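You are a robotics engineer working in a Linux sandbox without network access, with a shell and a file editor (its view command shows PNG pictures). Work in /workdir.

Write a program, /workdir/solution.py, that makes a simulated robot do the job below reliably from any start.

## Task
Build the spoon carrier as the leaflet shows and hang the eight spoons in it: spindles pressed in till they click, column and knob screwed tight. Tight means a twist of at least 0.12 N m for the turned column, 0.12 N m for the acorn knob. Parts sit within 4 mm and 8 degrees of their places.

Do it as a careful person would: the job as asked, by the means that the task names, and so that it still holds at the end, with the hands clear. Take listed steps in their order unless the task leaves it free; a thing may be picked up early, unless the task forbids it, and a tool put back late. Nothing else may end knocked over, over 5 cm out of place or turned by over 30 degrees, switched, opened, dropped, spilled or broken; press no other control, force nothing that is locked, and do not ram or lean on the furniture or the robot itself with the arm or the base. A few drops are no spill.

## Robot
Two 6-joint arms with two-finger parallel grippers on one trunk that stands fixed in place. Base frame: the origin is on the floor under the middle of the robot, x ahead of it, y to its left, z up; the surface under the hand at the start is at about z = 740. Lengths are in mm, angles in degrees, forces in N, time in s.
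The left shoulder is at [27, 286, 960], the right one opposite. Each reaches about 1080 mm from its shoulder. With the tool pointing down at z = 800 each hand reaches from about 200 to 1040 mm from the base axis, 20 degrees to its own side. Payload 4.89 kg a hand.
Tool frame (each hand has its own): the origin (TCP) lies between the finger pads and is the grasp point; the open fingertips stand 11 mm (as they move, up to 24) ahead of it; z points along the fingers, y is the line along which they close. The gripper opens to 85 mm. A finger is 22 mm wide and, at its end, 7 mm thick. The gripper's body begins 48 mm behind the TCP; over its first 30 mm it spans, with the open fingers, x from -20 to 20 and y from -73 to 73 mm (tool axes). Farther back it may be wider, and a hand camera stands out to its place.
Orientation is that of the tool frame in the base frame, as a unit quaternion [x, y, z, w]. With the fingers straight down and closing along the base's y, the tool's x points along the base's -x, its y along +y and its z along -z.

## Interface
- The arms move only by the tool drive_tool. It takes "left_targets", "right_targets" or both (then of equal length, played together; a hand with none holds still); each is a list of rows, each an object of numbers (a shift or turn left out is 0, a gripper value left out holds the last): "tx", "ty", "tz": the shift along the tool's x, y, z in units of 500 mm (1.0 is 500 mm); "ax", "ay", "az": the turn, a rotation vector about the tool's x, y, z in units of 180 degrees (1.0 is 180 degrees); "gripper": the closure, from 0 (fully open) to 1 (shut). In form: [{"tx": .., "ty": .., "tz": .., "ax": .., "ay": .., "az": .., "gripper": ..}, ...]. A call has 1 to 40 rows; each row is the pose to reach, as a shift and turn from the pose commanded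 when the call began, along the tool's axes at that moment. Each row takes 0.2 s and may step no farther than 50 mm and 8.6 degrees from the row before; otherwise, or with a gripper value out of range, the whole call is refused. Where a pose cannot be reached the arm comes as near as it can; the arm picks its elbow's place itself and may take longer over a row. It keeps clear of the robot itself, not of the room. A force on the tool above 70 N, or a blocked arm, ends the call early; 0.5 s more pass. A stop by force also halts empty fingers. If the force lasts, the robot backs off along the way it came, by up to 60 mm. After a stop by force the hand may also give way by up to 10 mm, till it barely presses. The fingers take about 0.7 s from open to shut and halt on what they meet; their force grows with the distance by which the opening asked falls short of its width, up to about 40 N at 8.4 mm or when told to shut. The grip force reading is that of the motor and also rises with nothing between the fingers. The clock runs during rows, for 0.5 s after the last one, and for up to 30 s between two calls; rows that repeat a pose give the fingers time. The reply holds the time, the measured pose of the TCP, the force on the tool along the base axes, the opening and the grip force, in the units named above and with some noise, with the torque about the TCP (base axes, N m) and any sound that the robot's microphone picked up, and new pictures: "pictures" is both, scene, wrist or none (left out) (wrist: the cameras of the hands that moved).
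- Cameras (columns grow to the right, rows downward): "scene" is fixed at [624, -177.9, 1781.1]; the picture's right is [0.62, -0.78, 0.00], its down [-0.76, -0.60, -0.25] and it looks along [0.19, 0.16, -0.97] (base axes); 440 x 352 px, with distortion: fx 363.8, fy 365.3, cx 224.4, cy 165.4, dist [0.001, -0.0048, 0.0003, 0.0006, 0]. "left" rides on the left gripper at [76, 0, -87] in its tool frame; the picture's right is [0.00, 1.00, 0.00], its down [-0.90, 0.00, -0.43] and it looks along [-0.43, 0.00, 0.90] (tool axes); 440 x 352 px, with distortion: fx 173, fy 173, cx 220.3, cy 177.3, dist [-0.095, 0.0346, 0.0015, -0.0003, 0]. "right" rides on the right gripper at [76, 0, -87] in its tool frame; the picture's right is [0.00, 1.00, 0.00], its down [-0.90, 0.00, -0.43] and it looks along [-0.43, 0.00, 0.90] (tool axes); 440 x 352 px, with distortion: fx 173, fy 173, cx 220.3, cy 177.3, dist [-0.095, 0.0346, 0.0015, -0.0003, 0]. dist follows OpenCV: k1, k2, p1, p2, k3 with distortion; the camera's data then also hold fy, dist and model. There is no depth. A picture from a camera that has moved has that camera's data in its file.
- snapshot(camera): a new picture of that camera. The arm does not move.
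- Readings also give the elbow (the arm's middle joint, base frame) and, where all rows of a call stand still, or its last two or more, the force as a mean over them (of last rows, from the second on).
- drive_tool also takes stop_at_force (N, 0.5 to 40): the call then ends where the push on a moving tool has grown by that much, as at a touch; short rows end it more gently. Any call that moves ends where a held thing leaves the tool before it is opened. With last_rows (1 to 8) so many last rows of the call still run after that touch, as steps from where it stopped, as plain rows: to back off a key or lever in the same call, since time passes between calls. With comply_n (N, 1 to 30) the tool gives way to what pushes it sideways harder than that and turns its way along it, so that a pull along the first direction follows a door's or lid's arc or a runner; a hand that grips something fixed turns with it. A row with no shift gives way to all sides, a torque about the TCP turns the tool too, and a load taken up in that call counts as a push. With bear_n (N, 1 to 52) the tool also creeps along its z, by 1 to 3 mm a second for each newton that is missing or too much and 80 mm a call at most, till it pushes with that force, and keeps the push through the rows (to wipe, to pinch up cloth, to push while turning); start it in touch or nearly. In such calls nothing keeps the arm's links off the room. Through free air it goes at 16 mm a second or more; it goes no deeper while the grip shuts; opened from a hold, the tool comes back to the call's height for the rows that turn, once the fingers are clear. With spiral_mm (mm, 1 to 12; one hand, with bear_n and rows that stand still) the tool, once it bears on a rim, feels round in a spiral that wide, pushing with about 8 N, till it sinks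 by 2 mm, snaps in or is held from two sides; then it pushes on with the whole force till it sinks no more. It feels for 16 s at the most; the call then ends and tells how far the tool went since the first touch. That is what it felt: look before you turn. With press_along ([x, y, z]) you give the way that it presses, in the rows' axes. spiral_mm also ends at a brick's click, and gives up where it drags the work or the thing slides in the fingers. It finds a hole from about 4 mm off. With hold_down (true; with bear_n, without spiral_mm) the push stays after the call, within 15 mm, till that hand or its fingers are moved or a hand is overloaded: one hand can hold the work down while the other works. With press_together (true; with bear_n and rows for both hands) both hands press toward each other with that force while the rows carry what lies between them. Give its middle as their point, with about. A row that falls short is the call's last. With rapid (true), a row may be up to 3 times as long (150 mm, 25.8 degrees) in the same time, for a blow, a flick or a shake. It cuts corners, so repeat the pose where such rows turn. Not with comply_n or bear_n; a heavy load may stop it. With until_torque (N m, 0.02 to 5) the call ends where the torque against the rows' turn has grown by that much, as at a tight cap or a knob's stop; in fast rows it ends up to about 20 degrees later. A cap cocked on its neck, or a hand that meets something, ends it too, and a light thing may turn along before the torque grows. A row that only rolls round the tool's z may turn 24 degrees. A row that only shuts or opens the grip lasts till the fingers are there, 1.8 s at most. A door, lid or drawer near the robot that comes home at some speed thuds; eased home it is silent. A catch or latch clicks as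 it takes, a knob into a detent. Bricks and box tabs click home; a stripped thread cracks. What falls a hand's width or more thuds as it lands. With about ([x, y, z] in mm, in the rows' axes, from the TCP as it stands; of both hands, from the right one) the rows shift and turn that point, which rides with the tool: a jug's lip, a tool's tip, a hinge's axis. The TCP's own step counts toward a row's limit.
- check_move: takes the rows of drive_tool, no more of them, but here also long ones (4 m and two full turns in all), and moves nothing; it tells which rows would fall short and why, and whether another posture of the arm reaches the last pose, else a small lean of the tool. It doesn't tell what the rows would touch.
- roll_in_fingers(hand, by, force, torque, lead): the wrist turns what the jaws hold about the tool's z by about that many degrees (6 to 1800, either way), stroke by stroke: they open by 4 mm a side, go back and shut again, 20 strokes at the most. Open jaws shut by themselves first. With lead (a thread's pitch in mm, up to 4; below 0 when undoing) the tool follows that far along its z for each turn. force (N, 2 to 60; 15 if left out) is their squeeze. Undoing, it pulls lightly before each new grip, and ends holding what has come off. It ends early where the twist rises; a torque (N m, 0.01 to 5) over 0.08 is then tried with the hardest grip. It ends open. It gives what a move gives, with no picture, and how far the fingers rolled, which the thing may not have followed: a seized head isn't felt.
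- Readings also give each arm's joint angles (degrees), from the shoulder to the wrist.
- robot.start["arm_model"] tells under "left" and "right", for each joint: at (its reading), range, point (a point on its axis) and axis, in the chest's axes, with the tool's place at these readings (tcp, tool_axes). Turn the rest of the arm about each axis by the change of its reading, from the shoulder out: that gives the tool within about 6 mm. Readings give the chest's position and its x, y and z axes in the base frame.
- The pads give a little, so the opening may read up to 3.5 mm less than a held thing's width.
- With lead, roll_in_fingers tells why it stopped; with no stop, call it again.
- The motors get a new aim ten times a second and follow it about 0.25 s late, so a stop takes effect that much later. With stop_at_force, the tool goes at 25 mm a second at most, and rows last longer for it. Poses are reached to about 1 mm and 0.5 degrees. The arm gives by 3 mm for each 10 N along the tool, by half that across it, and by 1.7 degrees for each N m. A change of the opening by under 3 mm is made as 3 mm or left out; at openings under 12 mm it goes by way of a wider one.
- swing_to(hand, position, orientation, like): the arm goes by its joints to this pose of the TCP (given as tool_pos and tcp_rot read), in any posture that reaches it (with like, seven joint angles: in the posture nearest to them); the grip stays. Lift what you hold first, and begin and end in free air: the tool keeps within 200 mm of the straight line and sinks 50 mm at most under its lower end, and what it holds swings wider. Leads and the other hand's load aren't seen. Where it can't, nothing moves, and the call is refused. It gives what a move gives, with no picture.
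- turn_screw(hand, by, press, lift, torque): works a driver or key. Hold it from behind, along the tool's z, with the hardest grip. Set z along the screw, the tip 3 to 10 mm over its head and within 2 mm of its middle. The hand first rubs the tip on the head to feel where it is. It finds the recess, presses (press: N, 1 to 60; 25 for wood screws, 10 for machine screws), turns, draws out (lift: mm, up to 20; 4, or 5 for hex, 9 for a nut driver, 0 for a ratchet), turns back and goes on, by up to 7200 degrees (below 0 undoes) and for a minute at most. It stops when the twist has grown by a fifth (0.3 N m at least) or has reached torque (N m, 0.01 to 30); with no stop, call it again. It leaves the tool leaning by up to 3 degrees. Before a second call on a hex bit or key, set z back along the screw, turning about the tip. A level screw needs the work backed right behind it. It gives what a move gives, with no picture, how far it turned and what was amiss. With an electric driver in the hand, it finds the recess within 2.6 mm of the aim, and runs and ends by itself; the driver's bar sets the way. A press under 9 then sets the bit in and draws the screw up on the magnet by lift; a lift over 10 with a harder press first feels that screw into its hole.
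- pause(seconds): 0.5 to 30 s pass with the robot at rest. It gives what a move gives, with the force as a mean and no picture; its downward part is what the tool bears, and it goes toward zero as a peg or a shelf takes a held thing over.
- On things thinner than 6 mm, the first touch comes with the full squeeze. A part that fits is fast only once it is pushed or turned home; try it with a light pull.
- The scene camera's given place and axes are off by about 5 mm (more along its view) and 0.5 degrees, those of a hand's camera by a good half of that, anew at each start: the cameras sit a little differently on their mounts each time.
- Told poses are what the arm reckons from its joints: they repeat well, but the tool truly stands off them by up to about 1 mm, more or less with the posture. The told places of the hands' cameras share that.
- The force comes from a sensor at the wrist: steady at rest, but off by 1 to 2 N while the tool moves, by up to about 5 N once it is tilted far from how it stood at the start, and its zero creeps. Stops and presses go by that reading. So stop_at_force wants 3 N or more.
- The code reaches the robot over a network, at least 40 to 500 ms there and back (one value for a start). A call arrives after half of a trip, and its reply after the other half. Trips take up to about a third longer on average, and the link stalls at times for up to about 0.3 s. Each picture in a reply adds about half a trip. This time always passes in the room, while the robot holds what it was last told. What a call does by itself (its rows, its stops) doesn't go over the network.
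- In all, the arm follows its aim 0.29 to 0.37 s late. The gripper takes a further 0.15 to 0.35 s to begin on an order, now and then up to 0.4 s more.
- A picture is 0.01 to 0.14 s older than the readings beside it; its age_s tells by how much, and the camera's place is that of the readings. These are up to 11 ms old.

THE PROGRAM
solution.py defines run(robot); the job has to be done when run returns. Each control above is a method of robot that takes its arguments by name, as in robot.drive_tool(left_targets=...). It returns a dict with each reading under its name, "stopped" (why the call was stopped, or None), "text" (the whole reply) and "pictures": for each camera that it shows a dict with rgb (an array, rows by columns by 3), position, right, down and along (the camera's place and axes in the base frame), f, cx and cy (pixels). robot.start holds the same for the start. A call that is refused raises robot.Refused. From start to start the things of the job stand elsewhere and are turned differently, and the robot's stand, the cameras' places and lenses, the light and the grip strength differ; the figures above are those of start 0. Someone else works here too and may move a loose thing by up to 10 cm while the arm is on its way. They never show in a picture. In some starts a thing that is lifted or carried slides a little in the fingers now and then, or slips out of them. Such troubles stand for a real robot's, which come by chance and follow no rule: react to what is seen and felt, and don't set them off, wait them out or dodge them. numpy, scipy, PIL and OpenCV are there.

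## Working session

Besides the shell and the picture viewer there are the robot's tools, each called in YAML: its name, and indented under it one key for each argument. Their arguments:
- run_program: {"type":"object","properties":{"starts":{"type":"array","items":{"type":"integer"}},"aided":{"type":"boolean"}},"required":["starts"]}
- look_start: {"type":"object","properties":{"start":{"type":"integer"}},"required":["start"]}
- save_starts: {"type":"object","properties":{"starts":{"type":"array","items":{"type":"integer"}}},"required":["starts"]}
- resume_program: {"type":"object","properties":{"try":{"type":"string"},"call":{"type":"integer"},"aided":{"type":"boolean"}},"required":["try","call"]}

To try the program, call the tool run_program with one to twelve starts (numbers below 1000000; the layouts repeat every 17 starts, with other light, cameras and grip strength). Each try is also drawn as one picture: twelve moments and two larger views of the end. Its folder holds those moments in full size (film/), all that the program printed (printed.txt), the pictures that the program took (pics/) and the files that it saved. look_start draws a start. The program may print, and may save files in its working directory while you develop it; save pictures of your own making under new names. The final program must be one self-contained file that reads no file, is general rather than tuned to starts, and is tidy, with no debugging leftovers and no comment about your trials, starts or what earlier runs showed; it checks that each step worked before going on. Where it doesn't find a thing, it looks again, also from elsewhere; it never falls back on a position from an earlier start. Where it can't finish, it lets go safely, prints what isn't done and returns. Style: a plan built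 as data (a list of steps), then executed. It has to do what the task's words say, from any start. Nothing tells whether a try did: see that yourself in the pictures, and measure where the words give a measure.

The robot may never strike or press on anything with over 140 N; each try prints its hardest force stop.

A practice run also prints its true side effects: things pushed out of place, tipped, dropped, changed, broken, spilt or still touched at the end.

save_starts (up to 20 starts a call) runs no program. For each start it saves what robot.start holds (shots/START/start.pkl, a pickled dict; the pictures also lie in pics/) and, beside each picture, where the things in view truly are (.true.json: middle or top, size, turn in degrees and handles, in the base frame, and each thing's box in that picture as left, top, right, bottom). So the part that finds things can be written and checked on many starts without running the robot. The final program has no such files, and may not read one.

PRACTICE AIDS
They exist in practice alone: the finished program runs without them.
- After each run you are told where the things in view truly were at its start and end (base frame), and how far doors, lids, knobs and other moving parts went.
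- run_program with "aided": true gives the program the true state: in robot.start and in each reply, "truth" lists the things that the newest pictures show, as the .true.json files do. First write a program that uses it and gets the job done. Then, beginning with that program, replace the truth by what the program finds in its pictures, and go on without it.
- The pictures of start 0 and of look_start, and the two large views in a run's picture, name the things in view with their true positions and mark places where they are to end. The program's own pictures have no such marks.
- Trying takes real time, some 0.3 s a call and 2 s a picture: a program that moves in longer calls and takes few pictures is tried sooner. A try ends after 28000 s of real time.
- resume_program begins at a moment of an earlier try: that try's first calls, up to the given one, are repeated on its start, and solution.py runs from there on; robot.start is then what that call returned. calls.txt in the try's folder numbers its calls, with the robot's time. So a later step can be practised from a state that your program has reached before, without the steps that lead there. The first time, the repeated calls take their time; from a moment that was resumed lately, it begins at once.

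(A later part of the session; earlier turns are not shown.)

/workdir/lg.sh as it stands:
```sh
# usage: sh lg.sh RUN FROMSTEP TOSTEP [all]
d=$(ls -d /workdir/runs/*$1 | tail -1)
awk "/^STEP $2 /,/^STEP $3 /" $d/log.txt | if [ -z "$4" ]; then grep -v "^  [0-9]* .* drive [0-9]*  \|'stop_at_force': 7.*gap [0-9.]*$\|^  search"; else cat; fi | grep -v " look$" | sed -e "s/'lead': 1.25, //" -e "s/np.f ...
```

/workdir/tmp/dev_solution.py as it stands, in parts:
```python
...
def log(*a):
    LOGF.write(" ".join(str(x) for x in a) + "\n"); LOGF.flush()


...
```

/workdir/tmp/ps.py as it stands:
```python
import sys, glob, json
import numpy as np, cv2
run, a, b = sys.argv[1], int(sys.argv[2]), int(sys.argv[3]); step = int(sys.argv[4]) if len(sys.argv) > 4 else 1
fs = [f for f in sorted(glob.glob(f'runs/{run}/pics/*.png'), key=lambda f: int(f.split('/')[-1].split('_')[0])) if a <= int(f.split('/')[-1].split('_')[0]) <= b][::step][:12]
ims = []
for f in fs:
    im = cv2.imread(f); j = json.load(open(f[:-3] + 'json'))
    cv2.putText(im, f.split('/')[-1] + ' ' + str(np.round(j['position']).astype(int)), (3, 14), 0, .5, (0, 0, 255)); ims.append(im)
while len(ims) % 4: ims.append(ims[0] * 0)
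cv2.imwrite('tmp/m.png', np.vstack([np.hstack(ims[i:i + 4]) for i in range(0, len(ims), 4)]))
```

View /workdir/tmp/ends0.png

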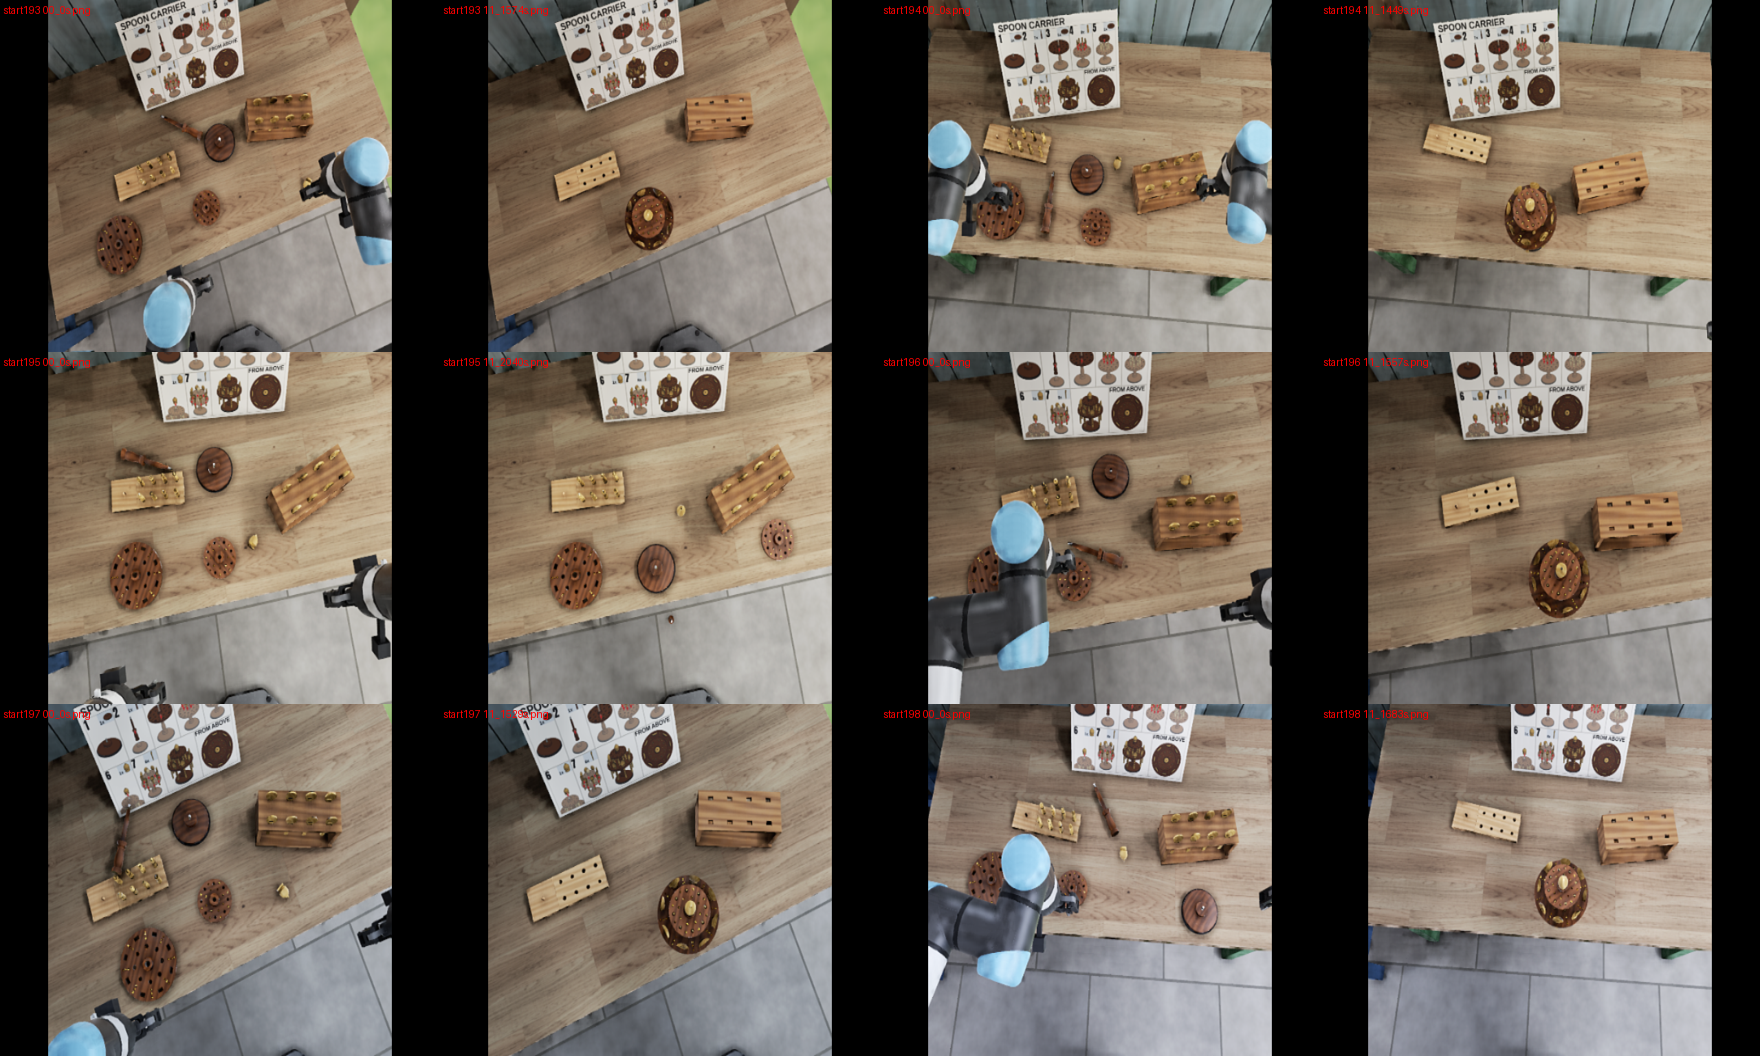

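View /workdir/tmp/ends1.png

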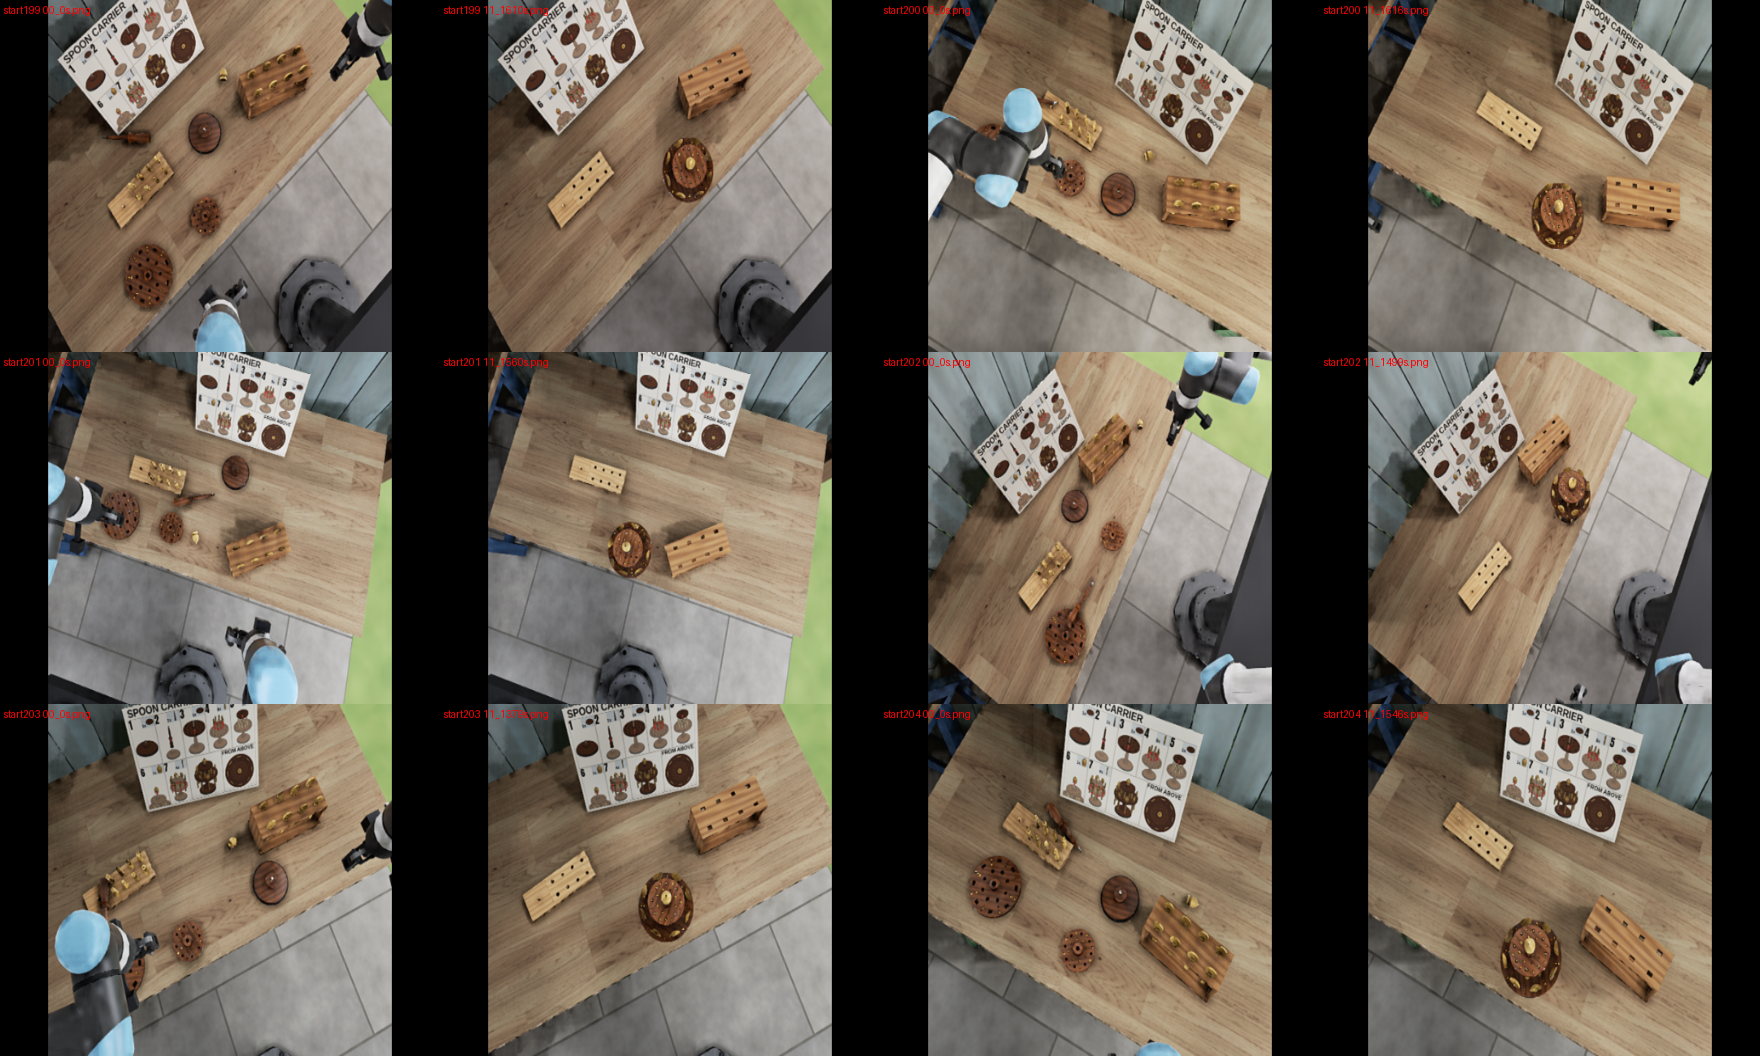

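```bash
cd /workdir; head -c 1500 runs/061_start195/calls.txt; echo; grep -n -i "left the tool\|thud\|slip" runs/061_start195/calls.txt | cut -c1-400 | head; ls runs/061_start195/pics | head -80 | tr '\n' ' '
```

```text
1 2.5 s drive_tool
2 4.9 s drive_tool
3 5.1 s snapshot
4 9.0 s drive_tool
5 9.2 s snapshot
6 11.9 s drive_tool
7 12.1 s snapshot
8 17.2 s drive_tool
9 20.5 s drive_tool
10 20.7 s snapshot
11 25.2 s drive_tool
12 28.4 s drive_tool
13 28.5 s snapshot
14 32.4 s drive_tool
15 32.6 s snapshot
16 35.3 s drive_tool
17 35.5 s snapshot
18 40.6 s drive_tool
19 44.0 s drive_tool
20 44.2 s snapshot
21 58.6 s drive_tool
22 58.8 s snapshot
23 61.0 s drive_tool
24 61.1 s snapshot
25 66.6 s drive_tool
26 66.8 s snapshot
27 68.1 s drive_tool
28 71.1 s drive_tool
29 72.7 s drive_tool
30 74.3 s drive_tool
31 78.6 s drive_tool
32 79.8 s drive_tool
33 81.1 s drive_tool
34 83.7 s drive_tool
35 85.3 s drive_tool
36 86.9 s drive_tool
37 92.4 s drive_tool
38 93.4 s drive_tool
39 95.0 s drive_tool
40 95.2 s snapshot
41 97.3 s drive_tool
42 97.5 s snapshot
43 101.0 s drive_tool
44 101.1 s snapshot
45 102.5 s drive_tool
46 105.5 s drive_tool
47 107.7 s drive_tool
48 109.2 s drive_tool
49 110.2 s drive_tool
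50 112.8 s drive_tool
51 114.0 s drive_tool
52 115.3 s drive_tool
53 118.0 s drive_tool
54 119.4 s drive_tool
55 121.0 s drive_tool
56 132.4 s drive_tool
57 133.8 s drive_tool
58 134.0 s snapshot
59 135.9 s drive_tool
60 136.1 s snapshot
61 150.1 s drive_tool
62 150.3 s snapshot
63 151.6 s drive_tool
64 154.6 s drive_tool
65 156.8 s drive_tool
66 158.4 s drive_tool
67 163.5 s drive_tool
68 165.7 s drive_tool
69 166.8 s drive_tool
70 168.2 s drive_tool
71 170.8 s drive_tool
72 172.4 s drive_tool
73 174
000_left.json 000_left.png 000_right.json 000_right.png 000_scene.json 000_scene.png 003_left.json 003_left.png 006_left.json 006_left.png 009_left.json 009_left.png 013_left.json 013_left.png 017_right.json 017_right.png 020_right.json 020_right.png 022_right.json 022_right.png 026_right.json 026_right.png 029_right.json 029_right.png 031_right.json 031_right.png 034_right.json 034_right.png 052_right.json 052_right.png 054_right.json 054_right.png 057_right.json 057_right.png 075_right.json 075_right.png 077_right.json 077_right.png 080_right.json 080_right.png 097_right.json 097_right.png 099_right.json 099_right.png 102_right.json 102_right.png 117_left.json 117_left.png 119_left.json 119_left.png 122_left.json 122_left.png 124_left.json 124_left.png 128_left.json 128_left.png 142_left.json 142_left.png 144_left.json 144_left.png 146_left.json 146_left.png 148_left.json 148_left.png 151_left.json 151_left.png 153_left.json 153_left.png 155_left.json 155_left.png 158_left.json 158_left.png 161_left.json 161_left.png 167_right.json 167_right.png 169_right.json 169_right.png 171_right.json 171_right.png 
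```

```bash
cd /workdir; python tmp/ps.py 061_start195 117 158; sed -n 95,140p runs/061_start195/calls.txt | tr '\n' ';'
```

```text
95 223.6 s snapshot;96 230.8 s drive_tool;97 231.0 s snapshot;98 233.2 s drive_tool;99 233.3 s snapshot;100 239.0 s drive_tool;101 243.8 s drive_tool;102 244.0 s snapshot;103 245.3 s drive_tool;104 248.3 s drive_tool;105 249.9 s drive_tool;106 251.5 s drive_tool;107 257.6 s drive_tool;108 258.7 s drive_tool;109 259.9 s drive_tool;110 262.0 s drive_tool;111 266.7 s drive_tool;112 273.5 s drive_tool;113 275.2 s drive_tool;114 275.4 s snapshot;115 277.6 s drive_tool;116 277.7 s snapshot;117 280.1 s drive_tool;118 280.2 s snapshot;119 287.2 s drive_tool;120 287.4 s snapshot;121 296.2 s drive_tool;122 296.4 s snapshot;123 307.5 s drive_tool;124 307.7 s snapshot;125 311.6 s drive_tool;126 311.8 s snapshot;127 314.4 s drive_tool;128 314.6 s snapshot;129 319.7 s drive_tool;130 323.1 s drive_tool;131 323.3 s snapshot;132 327.1 s drive_tool;133 328.1 s drive_tool;134 330.8 s drive_tool;135 332.4 s drive_tool;136 332.6 s snapshot;137 336.5 s drive_tool;138 336.7 s snapshot;139 339.4 s drive_tool;140 339.5 s snapshot;
```

View /workdir/tmp/m.png

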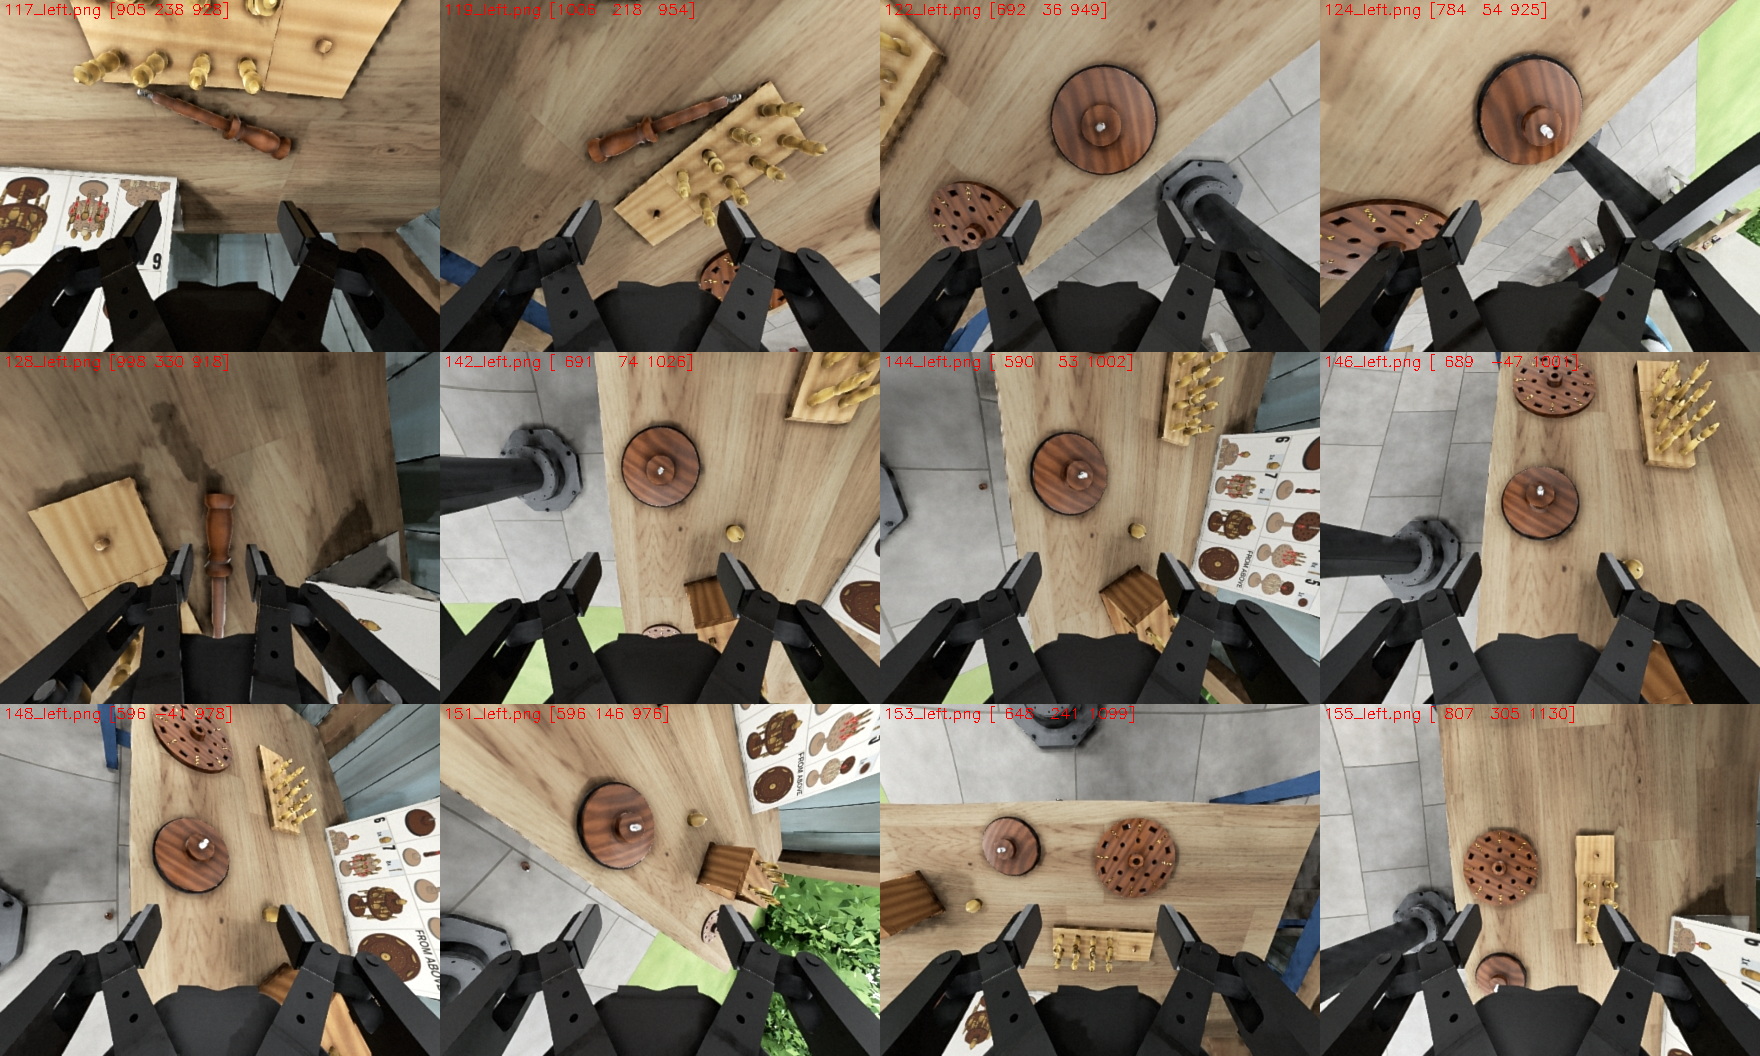

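```bash
cd /workdir; cat > tmp/slips.py <<'E'
import glob, re, numpy as np
rows = []
for f in sorted(glob.glob('runs/*/log.txt')):
    L = open(f).read().split('\n')
    for i, l in enumerate(L):
        m = re.match(r'TROUBLE the (.*) slipped out', l)
        if not m: continue
        if any('DEVDROP' in x for x in L[max(0, i - 3):i]): tag = 'dev'
        else: tag = 'nat'
        j = i - 1
        while j > 0 and not re.match(r'\s+\d+ \d+s ', L[j]): j -= 1
        p = re.findall(r'\[([-\d\. ]+)\] lean', L[j])
        t = int(re.match(r'\s+\d+ (\d+)s', L[j]).group(1))
        k = j
        while k > 0 and not L[k].startswith('PICK'): k -= 1
        dest = L[k].split('->')[-1]
        # time of grip
        tg = None
        for x in L[k:j]:
            mm = re.match(r'\s+\d+ (\d+)s \w drive 1 ', x)
            if mm: tg = int(mm.group(1))
        end = next((x for x in L[i:i + 400] if x.startswith('FIND ' + m.group(1))), '')
        loc = [x for x in L[i:i + 400] if x.startswith('  locate ' + m.group(1))]
        e = L.index(end, i) if end else None
        loc = [x for x in L[i:e] if x.startswith('  locate ' + m.group(1))] if e else []
        rows.append((tag, m.group(1), f.split('/')[1], p[0] if p else '', t - tg if tg else None, dest.strip(), (loc[-1].split(m.group(1))[1] if loc else '') + (' NOTFOUND' if e and "wasn't found" in L[e - 1] else '')))
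for r in sorted(rows):
    if r[0] == 'nat': print(*r[1:], sep=' | ')
print(sum(r[0] == 'dev' for r in rows), 'dev')
E
python tmp/slips.py | sed 's/  */ /g' | cut -c1-170; cat fake.py
```

```text
column | 027_start59 | 1020. 285.2 814.8 | 1 | [693.1 55.3 781. ] foot | 
column | 040_start5012 | 655.6 106.4 821.3 | 24 | [682.4 95.9 781. ] foot | [689.3 94.3 870. ] tilt 3 0.24 seat
column | 049_start148 | 695.2 -227.7 791.2 | 23 | [ 695. -136.5 768. ] None | [ 641.8 -226.6 756.1] tilt 89 0.42 
foot | 025_start36 | 693.2 23. 824. | 6 | [692. 24. 740.] None | 
foot | 032_start88 | 899.1 -79.7 824. | 3 | [692. -16. 740.] None | 
foot | 032_start90 | 705.7 14.6 825.7 | 2 | [692. 16. 740.] None | [830.3 -4.7 766. ] tilt 0 0.56 
foot | 049_start148 | 684.4 -48.9 820.9 | 2 | [692. 24. 740.] None | [682.4 -49.5 766. ] tilt 0 0.54 
knob | 032_start83 | 755.7 -314. 807.1 | 3 | [ 670. -250. 740.] None | [ 857.5 -266.7 759. ] tilt 0 0.27 
knob | 032_start84 | 709.6 -192.5 858.2 | 5 | [ 720. -200. 740.] None | [ 741.3 -276.5 869.4] tilt 103 0.12 NOTFOUND
knob | 041_start127 | 844.3 49.9 807.9 | 4 | [820. 150. 740.] None | [843.5 66.4 753.3] tilt 90 0.54 
knob | 043_start144 | 861.6 35.9 806.6 | 1 | [820. -50. 740.] None | [868.6 25.6 753.3] tilt 90 0.47 
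knob | 050_start161 | 862.8 -17.5 806.8 | 1 | [845. -50. 740.] None | [812.6 -68.4 753.3] tilt 90 0.44 
knob | 050_start162 | 841.2 33.8 807.5 | 2 | [845. 75. 740.] None | [730.2 -29.1 753.3] tilt 90 0.48 
slotted wheel | 060_start5103 | 710.6 95.7 1013.7 | 4 | [691.1 -15.6 854.5] foot | [717.7 135.4 751. ] tilt 0 0.85 
small wheel | 029_start78 | 771.6 79. 816.2 | 1 | [ 720. -400. 740.] None | [772.4 80.9 751. ] tilt 0 0.91 
small wheel | 032_start88 | 703.3 12. 816.4 | 2 | [ 770. -275. 740.] None | [703.7 11.9 751. ] tilt 0 0.84 
small wheel | 032_start91 | 770.7 -275.6 815.5 | 2 | [693.8 -19.3 915.5] slotted wheel | [ 770.4 -273.3 751. ] tilt 0 0.85 
small wheel | 040_start5061 | 696.8 191.3 930.8 | 4 | [697.3 23.2 915.5] slotted wheel | [694.1 199.7 751. ] tilt 0 0.95 
small wheel | 050_start161 | 713.9 40.8 815.9 | 1 | [ 695. -350. 740.] None | [714. 41. 751.] tilt 0 0.84 
spindle | 027_start66 | 819.9 277.9 940.1 | 4 | [654. -6.1 856.5] slotted wheel | NOTFOUND
spindle | 029_start71 | 648.8 -49.7 956. | 58 | [652.2 -3.9 854.5] slotted wheel | [687.1 57.7 885.4] tilt 3 0.39 
spindle | 029_start73 | 773.7 68.4 976.2 | 4 | [728.4 34.8 854.5] slotted wheel | [757.7 61.9 747. ] tilt 90 0.30 
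spindle | 032_start83 | 859.9 361.7 893. | 2 | [730. 4.1 854.5] slotted wheel | [886.3 342.9 761.4] tilt 90 0.27 
spindle | 032_start91 | 750. 145.4 879.5 | 8 | [769.4 125.6 747. ] None | [677.3 87.3 747. ] tilt 90 0.31 
spindle | 032_start91 | 770.6 73.7 848.9 | 6 | [694.4 150.6 747. ] None | [797.6 118.6 747. ] tilt 90 0.32 
spindle | 032_start91 | 860.1 80. 827.8 | 2 | [879. 75.5 747. ] spindle block | [861.2 78.9 785. ] tilt 12 0.26 
spindle | 034_start108 | 859.2 153.3 828. | 11 | [877. 152.9 747. ] spindle block | [922.2 168.3 763. ] tilt 90 0.46 
spindle | 034_start109 | 897.4 268.7 838.4 | 5 | [906.5 296.4 747. ] spindle block | [928. 275.6 763. ] tilt 90 0.49 
spindle | 034_start109 | 906.7 296.8 887.2 | 2 | [652.4 0.7 854.5] slotted wheel | [896.9 271.4 763. ] tilt 90 0.49 
spindle | 034_start111 | 659.5 128.5 929.3 | 1 | [897.2 326.5 747. ] spindle block | [674. 139.3 871.5] tilt 90 0.64 
spindle | 034_start111 | 891.9 327.4 892.2 | 2 | [679.4 51. 854.5] slotted wheel | [893.9 322.4 763. ] tilt 90 0.50 
spindle | 034_start111 | 893. 308.6 837.5 | 3 | [937.8 331. 747. ] spindle block | [952.9 325.3 763. ] tilt 90 0.42 
spindle | 034_start113 | 770.4 296.3 806.7 | 1 | [876.6 230.9 747. ] spindle block | [759.3 283.9 747. ] tilt 90 0.51 
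spindle | 034_start113 | 793.2 308.6 822. | 10 | [795. 290.5 747. ] None | [756.7 278.5 747. ] tilt 90 0.53 
spindle | 034_start117 | 661.2 24.2 1003.7 | 6 | [653.9 -0.7 854.5] slotted wheel | [620.5 58.7 747. ] tilt 90 0.57 
spindle | 034_start118 | 832.1 229.1 848.7 | 5 | [906.4 188.8 747. ] spindle block | [851.5 206. 747. ] tilt 90 0.51 
spindle | 040_start5061 | 779. 163.2 999.3 | 6 | [689.5 63.7 854.5] slotted wheel | [773.5 154.4 747. ] tilt 90 0.50 
spindle | 049_start156 | 817.8 85.5 943. | 5 | [677.5 24.4 854.5] slotted wheel | [865.3 105.3 791.4] tilt 0 0.39 
spindle | 050_start158 | 719.3 68.8 997.7 | 5 | [705.1 56.8 854.5] slotted wheel | [665.7 534.4 747. ] tilt 90 0.47 
spindle | 050_start158 | 796.6 193.2 932. | 3 | [653. 32. 854.5] slotted wheel | [996.4 214.9 747. ] tilt 90 0.44 
spindle | 050_start166 | 923.4 316. 869.7 | 1 | [697.6 96.9 854.5] slotted wheel | [922.3 316.7 782.3] tilt 1 0.36 seat
spoon | 032_start86 | 767.1 -227. 957. | 9 | [ 670. -235. 744.] None | [ 785.7 -312.7 868.7] tilt 9 0.14 NOTFOUND
spoon | 032_start88 | 867.1 -386.1 944.1 | 1 | [645.6 41.9 778.5] slotted wheel | [ 872.9 -388.2 828.2] tilt 2 0.27 seat
spoon | 032_start89 | 866.9 -51.1 942. | 2 | [636.7 -51.5 778.5] slotted wheel | [868.1 -52.2 831.2] tilt 1 0.38 seat
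spoon | 040_start5031 | 786.9 -372.5 1043. | 6 | [619.9 -16.5 778.5] slotted wheel | [ 754.5 -459.5 742.5] tilt 90 0.45 
spoon | 040_start5031 | 880. -232. 968.4 | 2 | [741.4 -66.1 778.5] slotted wheel | [ 883.7 -232.2 829. ] tilt 1 0.51 seat
spoon | 050_start159 | 646. -140.7 1000.1 | 7 | [622.6 -5.7 778.5] slotted wheel | [872.2 470.7 917.4] tilt 96 0.11 NOTFOUND
spoon | 050_start162 | 746.7 -246.4 982.3 | 2 | [689.4 20.4 778.5] slotted wheel | [ 770.6 -246.9 830. ] tilt 0 0.53 seat
241 dev
"""kinematic dry run: planning only"""
import sol,sys,time,pickle
from sol import *
np.set_printoptions(precision=1,suppress=True,linewidth=170)
class Fake:
    class Refused(Exception): pass
    def __init__(s):
        s.T={'left':pose((536,165,1004))@DOWN,'right':pose((632,-267,1092))@DOWN};s.g={'left':85.,'right':85.};s.t=0;s.start=s.rep();s.width=0;s.n=0
    def rep(s,**k):
        d=dict(stopped=None,clock=s.t)
        for h in HANDS: d.update({h+'_tool_pos':at(s.T[h]),h+'_tcp_rot':Rotation.from_matrix(s.T[h][:3,:3]).as_quat(),h+'_finger_gap':s.g[h],h+'_ft_torque':[0,0,0]})
        d.update(k);return d
    def drive_tool(s,**k):
        h='left' if 'left_targets' in k else 'right';rows=k[h+'_targets'];assert len(rows)<=40
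        P=np.array([s.T[h]]+[s.T[h]@pose(np.array([r['tx'],r['ty'],r['tz']])*500)@spin(np.array([r['ax'],r['ay'],r['az']])*180) for r in rows])
        D=inverse(P[:-1])@P[1:];assert norm(at(D)).max()<48 and norm(rotation_vector(D)).max()<8.2,(norm(at(D)).max(),norm(rotation_vector(D)).max())
        s.T[h]=P[-1];s.t+=.2*len(rows)+.8
        if 'stop_at_force' in k and s.cell.arms[h].held is not None: s.T[h]=shift(Z,7)@P[-1];return s.rep(stopped='force') if len(rows)<21 or norm(at(D[-1]))<.1 else (s.T.__setitem__(h,P[-1]) or s.rep())
        if 'gripper' in rows[-1]: s.g[h]=max((1-rows[-1]['gripper'])*85,s.width)
        if 'bear_n' in k: return s.rep(heard='snap',stopped='x')
        if 'until_torque' in k: return s.rep(stopped='torque grew')
        return s.rep()
    def roll_in_fingers(s,**k): s.t+=140;return s.rep(**{'fingers rolled':720})
def dry(w,front,verbose=False):
    r=Fake();cell=Cell(r);r.cell=cell;W=cell.world;K={k.name:k for k in (LEAFLET,RACK,BLOCK,SLOTTED,SMALL,FOOT,COLUMN,KNOB)}
    W.things=[Thing(K[n],T) for n,T in w];W.front=front
    b=W.one(BLOCK)
    if b.pose[1,0]>0: b.local=b.local@turn(Z,180)
    for kind,(holder,places,*_) in SUPPLY.items(): W.things+=[Thing(kind,l,W.one(holder)) for l in places]
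    class V:
        def __init__(s,arm): s.eye=at(arm.pose@pose(CAMERA));r.t+=.5;r.n+=1
    Arm.look=lambda a:V(a);sol.confirm=lambda *a:True
    sol.locate=lambda w,t,*a:(1,t.pose,None)
    def co(arm,part,tool,hold):
        r.width=hold.width;CO(arm,part,tool,hold);r.width=0
    def tw(arm,part):
        return .2
    log=[]
    def pk(arm,m):
        c=handling(W,m.part.kind,[seat_of(m.part)],[m.part],[m.grasp],[arm.name])[0].min();c2=handling(W,m.part.kind,[m.seat],[m.part],[m.grasp],[arm.name])[0].min()
        j=[g is m.grasp for g in m.part.kind.grasps].index(True)
        log.append(f"{m.part.kind.name[:3]}{'' if m.seat.in_carrier else '>'}:{arm.name[0]}{j}/{c:.0f}/{c2:.0f}");PK(arm,m)
    def mc(cell,angle=0): log.append(f"T{angle}");MC(cell,angle)
    sol.close_on,sol.pick,sol.twist,sol.move_carrier=co,pk,tw,mc
    t=time.time();ok=True
    for st in PLAN[1:]:
        if not attempt(cell,st): ok=False;break
    print('OK' if ok else 'FAIL',W.site[:2].round(),f'{r.t:.0f}s {r.n}pics cpu{time.time()-t:.0f}',' '.join(log),flush=True)
    return ok
CO,PK,MC=sol.close_on,sol.pick,sol.move_carrier
if __name__=='__main__':
    W=pickle.load(open('tmp/worlds.pkl','rb'))
    for i in map(int,sys.argv[1:]):
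        print(i,end=' ');dry(W[i][:-1],W[i][-1][1])
```

```bash
cd /workdir; cat > tmp/cols.py <<'E'
import glob, re, sys
kind = sys.argv[1]; dest = sys.argv[2]; first = sys.argv[3]
n = sp = 0
for f in sorted(glob.glob('runs/*/log.txt')):
    if f.split('/')[1] < first: continue
    L = open(f).read().split('\n')
    for i, l in enumerate(L):
        if l.startswith('PICK ' + kind) and l.endswith(dest):
            out = []
            for x in L[i + 1:i + 120]:
                if x.startswith(('PICK', 'STEP')): break
                if 'spiral' in x: out.append('SP ' + re.sub(r'.*gap ', 'gap ', x)[:110])
                if x.startswith('SETTLE'):
                    out.append(x)
                    if 'True' in x: break
                if x.startswith('TROUBLE'): out.append(x[:60]); break
            n += 1; s = any(o.startswith('SP') for o in out); sp += s
            if s or len(sys.argv) > 4: print(f.split('/')[1], l.split('[')[0][5:], '|'.join(out))
print(n, sp)
E
python tmp/cols.py column foot 040 | sed 's/  */ /g' | cut -c1-330; sh lg.sh 040_start5012 3 4 all | head -60
```

```text
040_start5012 column left grasp 20 SP gap 0.0 STOP stopped in row 2 (left hand): the held thing left the tool; the commanded pose is now the measure|TROUBLE the column slipped out of the fingers < carry place 
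040_start5031 column left grasp 16 SP gap 26.0 STOP stopped in row 2 (left hand): it sank and bears again, or is held from two sides; the commanded |SETTLE True [-2.5 -0.4 -0.1]
040_start5061 column right grasp 6 SP gap 25.9|SETTLE True [ 3.2 0.7 -4.5]
040_start5096 column left grasp 4 SP gap 26.0|SETTLE True [ 2.6 2.3 -3.1]
041_start119 column left grasp 5 SP gap 26.0 STOP stopped in row 2 (left hand): it sank and bears again, or is held from two sides; the commanded |SETTLE True [ 0. 1. -0.7]
041_start122 column left grasp 6 SP gap 26.0|SETTLE True [ 4.2 4. -3.6]
041_start123 column left grasp 4 SP gap 25.9 STOP stopped in row 2 (left hand): it sank and bears again, or is held from two sides; the commanded |SETTLE True [-0.7 -0.4 -0.9]
041_start129 column left grasp 7 SP gap 25.9 STOP stopped in row 2 (left hand): it sank and bears again, or is held from two sides; the commanded |SETTLE True [ 0.7 0.3 -1.1]
041_start130 column left grasp 22 SP gap 25.9 STOP stopped in row 2 (left hand): the arm was blocked (forearm on something outside); the commanded |SETTLE True [-1.5 4.8 -3. ]
043_start132 column left grasp 4 SP gap 26.0|SETTLE True [-4.3 -6.3 -3.2]
043_start144 column left grasp 6 SP gap 26.9|SETTLE True [ 1.5 9.7 -1.9]
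045_start145 column right grasp 6 SP gap 25.9 STOP stopped in row 2 (right hand): it sank and bears again, or is held from two sides; the commanded|SETTLE True [-0.9 1.8 0.3]
045_start5012 column left grasp 4 SP gap 25.9|SETTLE True [ 4.1 -0. -3.9]
049_start112 column left grasp 4 SP gap 25.8|SETTLE True [ 2.7 -0.3 -2.9]
049_start149 column left grasp 4 SP gap 26.0|SETTLE True [ 1.4 -0.8 -4.1]
049_start150 column left grasp 4 SP gap 26.8 STOP stopped in row 2 (left hand): it sank and bears again, or is held from two sides; the commanded |SETTLE True [-3.2 1.5 0.7]
049_start151 column left grasp 4 SP gap 25.9 STOP stopped in row 2 (left hand): it sank and bears again, or is held from two sides; the commanded |SETTLE True [-0.4 -0.1 -2.6]
049_start153 column left grasp 5 SP gap 25.9|SETTLE True [-10.7 0.6 -2.6]
050_start151 column left grasp 4 SP gap 25.9 STOP stopped in row 2 (left hand): it sank and bears again, or is held from two sides; the commanded |SETTLE True [-2.7 0.6 -2.4]
050_start159 column right grasp 6 SP gap 26.4 STOP stopped in row 2 (right hand): it sank and bears again, or is held from two sides; the commanded|SETTLE True [ 0.7 -1.2 -1.9]
050_start160 column left grasp 4 SP gap 26.5 STOP stopped in row 2 (left hand): it sank and bears again, or is held from two sides; the commanded |SETTLE True [-5.9 2.9 -0.3]
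050_start161 column left grasp 6 SP gap 26.1 STOP stopped in row 2 (left hand): it sank and bears again, or is held from two sides; the commanded |SETTLE True [1.4 1.2 0.1]
050_start162 column right grasp 4 SP gap 26.5 STOP stopped in row 2 (right hand): it sank and bears again, or is held from two sides; the commanded|SETTLE True [-0.6 -0.5 0.2]
050_start163 column left grasp 4 SP gap 26.0 STOP stopped in row 2 (left hand): it sank and bears again, or is held from two sides; the commanded |SETTLE True [-3.3 0.8 -0.4]
050_start164 column right grasp 4 SP gap 25.8|SETTLE True [-6.7 2.9 -2.7]
050_start166 column left grasp 4 SP gap 26.9 STOP stopped in row 2 (left hand): it sank and bears again, or is held from two sides; the commanded |SETTLE True [-1.6 0.5 0.4]
050_start167 column left grasp 4 SP gap 26.9 STOP stopped in row 2 (left hand): it sank and bears again, or is held from two sides; the commanded |SETTLE True [-2. -0.5 -1.2]
050_start168 column left grasp 4 SP gap 25.8|SETTLE True [-2.9 -2.4 -3.8]
060_start5103 column left grasp 4 SP gap 25.9 STOP stopped in row 2 (left hand): it sank and bears again, or is held from two sides; the commanded |SETTLE True [-1.2 0. -4.4]
060_start5109 column right grasp 6 SP gap 26.0|SETTLE True [ 4.1 -6.2 -4. ]
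060_start5112 column left grasp 4 SP gap 26.4 STOP stopped in row 2 (left hand): it sank and bears again, or is held from two sides; the commanded |SETTLE True [-2.9 2.4 -1.4]
060_start5114 column left grasp 4 SP gap 26.5 STOP stopped in row 2 (left hand): it sank and bears again, or is held from two sides; the commanded |SETTLE True [-1.3 0. -1.3]
62 32
STEP 3 screw the column tight onto the foot call 61 cpu 44
 62 173s r drive 13 [ 430.4 -520.6 1060.7] lean0 F [ 0.1 0.4 -0.7] Tz0.00 gap 85.3
 63 178s l drive 16 [890.8 185.5 862.7] lean7 F [ 0.4 -0.1 -0.4] Tz-0.01 gap 60.5
 64 179s l drive 1 [890.8 185.7 862.6] lean6 F [ 0.8 -0.4 -0.4] Tz0.00 gap 85.3
 66 182s l drive 9 [859.7 146.1 875.9] lean21 F [ 0. -0.8 -0.8] Tz-0.04 gap 85.3
 locate column [858.6 144.2 755. ] tilt 91 0.43 
FIND column 0.43 moved [-0.5 1. -1.9] 0.9deg err [-0.4 1.2 0. ] tilt 91/90
 68 191s l drive 6 [684. 147. 858.2] lean3 F [ 0.1 -0.6 -0.4] Tz0.00 gap 85.3
 70 193s l drive 6 [726.9 157.5 839.8] lean31 F [ 1.9 -0.5 0.6] Tz-0.04 gap 85.3
 locate foot [682.4 95.9 766. ] tilt 0 0.52 
FIND foot 0.52 moved [-1.9 0.1 0. ] 0.4deg err [-0.6 0.9 0. ] tilt 0/0
PICK column left grasp 20 [858.6 144.2 755. ] -> [682.4 95.9 781. ] foot
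 72 200s l drive 21 [833.7 156.2 812. ] lean35 F [-0.8 -0.7 -1.1] Tz-0.08 gap 40.8
 73 201s l drive 2 [836.7 156.5 810. ] lean36 F [-0.7 -1.8 -0.9] Tz-0.10 gap 40.8
CONFIRM column [0.41] err [-0.4 1.2 0. ] tilt 91/90
 75 202s l drive 2 [837.2 159.4 805.2] lean36 F [ 0.4 -2.1 -1.5] Tz0.00 gap 40.8
 76 206s l drive 11 {sf7} [835. 182. 774.3] lean36 F [-0.6 -1.1 -0.5] Tz-0.08 gap 40.8
 77 207s l drive 1 [835.1 181.8 774.4] lean36 F [-0.2 -1.5 -0.9] Tz-0.07 gap 25.9
 78 208s l drive 4 [835.2 182.6 814.4] lean37 F [-0.1 -1.1 -2.1] Tz-0.08 gap 25.9
 79 213s l drive 19 [664.3 103.1 858.1] lean58 F [-1.1 -0.8 -2.2] Tz0.10 gap 25.9
 80 215s l drive 2 [664.5 102.9 857. ] lean58 F [-0.9 -1.1 -2.3] Tz0.11 gap 25.9
 81 216s l drive 2 [664.7 102.9 847.3] lean58 F [-0.8 -1.2 -2.8] Tz0.12 gap 25.9
 82 218s l drive 12 {sf4} [665. 103.2 833.9] lean58 F [-0.4 -1.9 -2.3] Tz0.17 gap 25.9 STOP 8 : force
 83 231s l drive 2 {'bear_n': 8, 'press_along': [0.8474500372833716, -0.004362054523682435, 0.5308572376719982], 'spiral_mm': 4} [655.6 106.4 821.3] lean58 F [-0.7 -1.3 -2.9] Tz0.11 gap 0.0 
 TEXT ['=[-8.8, 3.4, -3.0]']
TROUBLE the column slipped out of the fingers < carry place settle2 settle bear drive call
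 84 236s l drive 17 [723.9 99.2 936.3] lean3 F [ 0. -0.4 -0.8] Tz0.00 gap 0.0
 85 238s l drive 1 [723.9 99.2 936.2] lean3 F [ 0.1 -0.5 -0.9] Tz0.01 gap 85.3
 87 241s l drive 6 [734.7 150.9 916.4] lean31 F [ 1.1 0.1 -0.1] Tz-0.05 gap 85.3
 89 244s l drive 10 [733.8 47.8 917.2] lean31 F [ 0.1 -0.9 -1.1] Tz-0.04 gap 85.3
 locate column [689.3 94.3 870. ] tilt 3 0.24 seat
FIND column 0.24 moved [16.3 -5. 41.4] 75.0deg err [-3.7 2.3 0. ] tilt 3/0
 91 254s l drive 13 [694. 92.5 975.4] lean3 F [-0.2 -0.7 0.3] Tz-0.01 gap 33.5
CONFIRM foot [0.44] moved [ 9.2 -2.6 0. ] 0.0deg err [-1.5 1.3 0. ] tilt 0/0
 93 256s l drive 2 [702.5 90.3 969. ] lean3 F [ 0.2 -0.8 -0.4] Tz-0.01 gap 33.5
 94 259s l drive 11 {sf7} [700.9 90.7 930.3] lean3 F [ 1. -0.8 0.3] Tz0.00 gap 33.5
 95 261s l drive 1 [700.4 89.8 930.3] lean3 F [-0.3 -2.9 -0.7] Tz0.01 gap 14.0
 96 313s l roll_ {'by': 720.0, 'torque': 0.14, 'force': 25} [694.8 96.8 932. ] lean2 F [ 0.2 -0.4 -0.2] Tz0.00 gap 21.3 rolled 720.0
 97 366s l roll_ {'by': 720.0, 'torque': 0.14, 'force': 25} [692.9 98.1 929.6] lean2 F [ 0.6 -0.3 -0.4] Tz-0.01 gap 21.3 rolled 720.0
 98 379s l roll_ {'by': 266.25912816957134, 'torque': 0.14, 'force': 25} [692.9 97.9 929.5] lean2 F [ 0.4 -0.1 -0.7] Tz-0.02 gap 21.3 STOP the twist at the wrist rose to the torque asked for
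 99 380s l drive 1 [692.9 97.9 929.5] lean2 F [ 0.5 0.1 -0.5] Tz-0.05 gap 13.5
 100 386s l drive 21 {'until_torque': 0.2} [693.3 97.5 928.9] lean2 F [-1.3 -1.2 5.7] Tz0.06 gap 14.0
 101 388s l drive 2 [693.1 97.8 928.9] lean2 F [ 0.4 -3.6 0.3] Tz-0.03 gap 14.0
TWIST False
 102 401s l roll_ {'by': 257.25912816957134, 'torque': 0.14, 'force': 25} [692.8 97.6 928.8] lean2 F [ 0.5 -0.1 -0.5] Tz-0.01 gap 21.3 STOP the twist at the wrist rose to the torque asked fo
 103 402s l drive 1 [692.6 97.8 929. ] lean2 F [ 0.2 -0.2 -0.5] Tz-0.03 gap 13.5
 104 410s l drive 21 {'until_torque': 0.2} [692.8 97.2 928.6] lean2 F [-1.4 0.3 6.4] Tz0.10 gap 14.0
 105 411s l drive 2 [692.8 97.2 928.6] lean2 F [-0.4 0.1 0.1] Tz0.06 gap 14.0
TWIST False
 106 413s l drive 1 [692.8 97.2 928.6] lean2 F [-0.1 0. 0. ] Tz-0.02 gap 34.3
 107 414s l drive 4 [694.1 97.3 973.7] lean2 F [-0.5 -0.3 -0.8] Tz0.00 gap 34.3
STEP 4 slide the slotted wheel onto the column call 107 cpu 60
```

```bash
cd /workdir; cat > tmp/cols2.py <<'E'
import glob, re, sys, numpy as np
np.set_printoptions(precision=1, suppress=True)
def P(x): return np.array(re.findall(r'\[([-\d\. ]+)\] lean', x)[0].split(), float)
def T(x): return int(re.match(r'\s+\d+ (\d+)s', x).group(1))
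for f in sorted(glob.glob('runs/*/log.txt')):
    if f.split('/')[1] < '040': continue
    L = open(f).read().split('\n')
    for i, l in enumerate(L):
        if l.startswith('PICK column') and l.endswith('foot'):
            errs = [x for x in L[max(0, i - 25):i] if x.startswith('FIND foot')]
            ferr = re.findall(r'err (\[.*?\])', errs[-1]) if errs else ''
            ce = [x for x in L[max(0, i - 25):i] if x.startswith('FIND column')]
            cerr = re.findall(r'err (\[.*?\])', ce[-1]) if ce else ''
            for j in range(i + 1, i + 60):
                x = L[j]
                if x.startswith(('PICK', 'STEP', 'TROUBLE')): break
                if 'spiral' in x:
                    pa = np.array(re.findall(r"press_along': \[(.*?)\]", x)[0].split(','), float)
                    nxt = next(y for y in L[j:j + 20] if y.startswith(('SETTLE', 'TROUBLE')))
                    cf = next((y for y in L[j:j + 30] if y.startswith('CONFIRM foot')), '')
                    print(f.split('/')[1][:3], f.split('start')[1].split('/')[0], l.split('[')[0][12:].replace('grasp ', ''), 'ferr', *ferr, 'cerr', *cerr, 'dt', T(x) - T(L[j - 1]), 'd', P(x) - P(L[j - 1]), 'F', re.findall(r'F (\[.*?\])', L[j - 1])[0], 'footmoved', *re.findall(r'moved (\[.*?\])', cf), 'S' if 'STOP' in x else '')
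                    break
E
python tmp/cols2.py | sed 's/  */ /g; s/\[ /[/g' | cut -c1-200
```

```text
040 5012 left 20 ferr [-0.6 0.9 0. ] cerr [-0.4 1.2 0. ] dt 13 d [-9.4 3.2 -12.6] F [-0.4 -1.9 -2.3] footmoved [9.2 -2.6 0. ] S
040 5031 left 16 ferr [1.1 0.4 0. ] cerr [1.5 0.1 0.8] dt 6 d [-2.8 -0.3 -9.1] F [1.2 1.3 -0.1] footmoved [-0.8 -1.6 0. ] S
040 5061 right 6 ferr [-0.3 -0.8 0. ] cerr [-0.9 0.6 0.6] dt 19 d [1.8 2.3 -12.7] F [-2.5 -3.2 0. ] footmoved [2.6 -0.7 0. ] 
040 5096 left 4 ferr [-0.2 -0.5 0. ] cerr [-1. -0.6 0.6] dt 19 d [2.2 2.6 -13.1] F [-0.9 0.5 0. ] footmoved [0.2 1.6 0. ] 
041 119 left 5 ferr [0.4 -0.2 0. ] cerr [0.6 0.3 0.6] dt 6 d [0. 1.6 -11.1] F [0. 0.1 1.1] footmoved [0.1 1. 0. ] S
041 122 left 6 ferr [-0.1 1.5 0. ] cerr [-0.2 0.9 -0. ] dt 18 d [4.8 4.5 -12.6] F [1. 1.1 0.5] footmoved [2.8 4. 0. ] 
041 123 left 4 ferr [0.1 0.9 0. ] cerr [-0. -0. -0.9] dt 6 d [-0.5 0.4 -9.5] F [-1.1 -2.8 -0.9] footmoved [-1.2 0.3 0. ] S
041 129 left 7 ferr [0.7 0.4 0. ] cerr [0.4 0.4 0.7] dt 9 d [1.1 -0.1 -10.5] F [2.6 -3.2 -0.9] footmoved [0.2 0.9 0. ] S
041 130 left 22 ferr [-1.5 0.8 0. ] cerr [-2.1 -0.2 0.1] dt 10 d [-1.2 4.6 -11.6] F [-2. -4. -0.3] footmoved [-2.2 3.7 0. ] S
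043 132 left 4 ferr [-0.3 0.6 0. ] cerr [-1. 1.5 -0.3] dt 18 d [-4.5 -5.6 -10.8] F [0.2 -1.1 1.6] footmoved [-5.6 -4.8 0. ] 
043 144 left 6 ferr [-0.9 0.9 0. ] cerr [0.3 1.2 2.8] dt 14 d [0.9 9.7 -10.1] F [-0.2 -1. 0.8] footmoved [1.3 10. 0. ] 
045 145 right 6 ferr [1. -1.2 0. ] cerr [0.6 -1.3 -0.1] dt 6 d [-0.8 2.6 -10.9] F [4.8 2. 3. ] footmoved [-1. -0.4 0. ] STraceback (most recent call last):
  File "/workdir/tmp/cols2.py", line 15, in <module>
    x = L[j]
        ~^^^
IndexError: list index out of range
```

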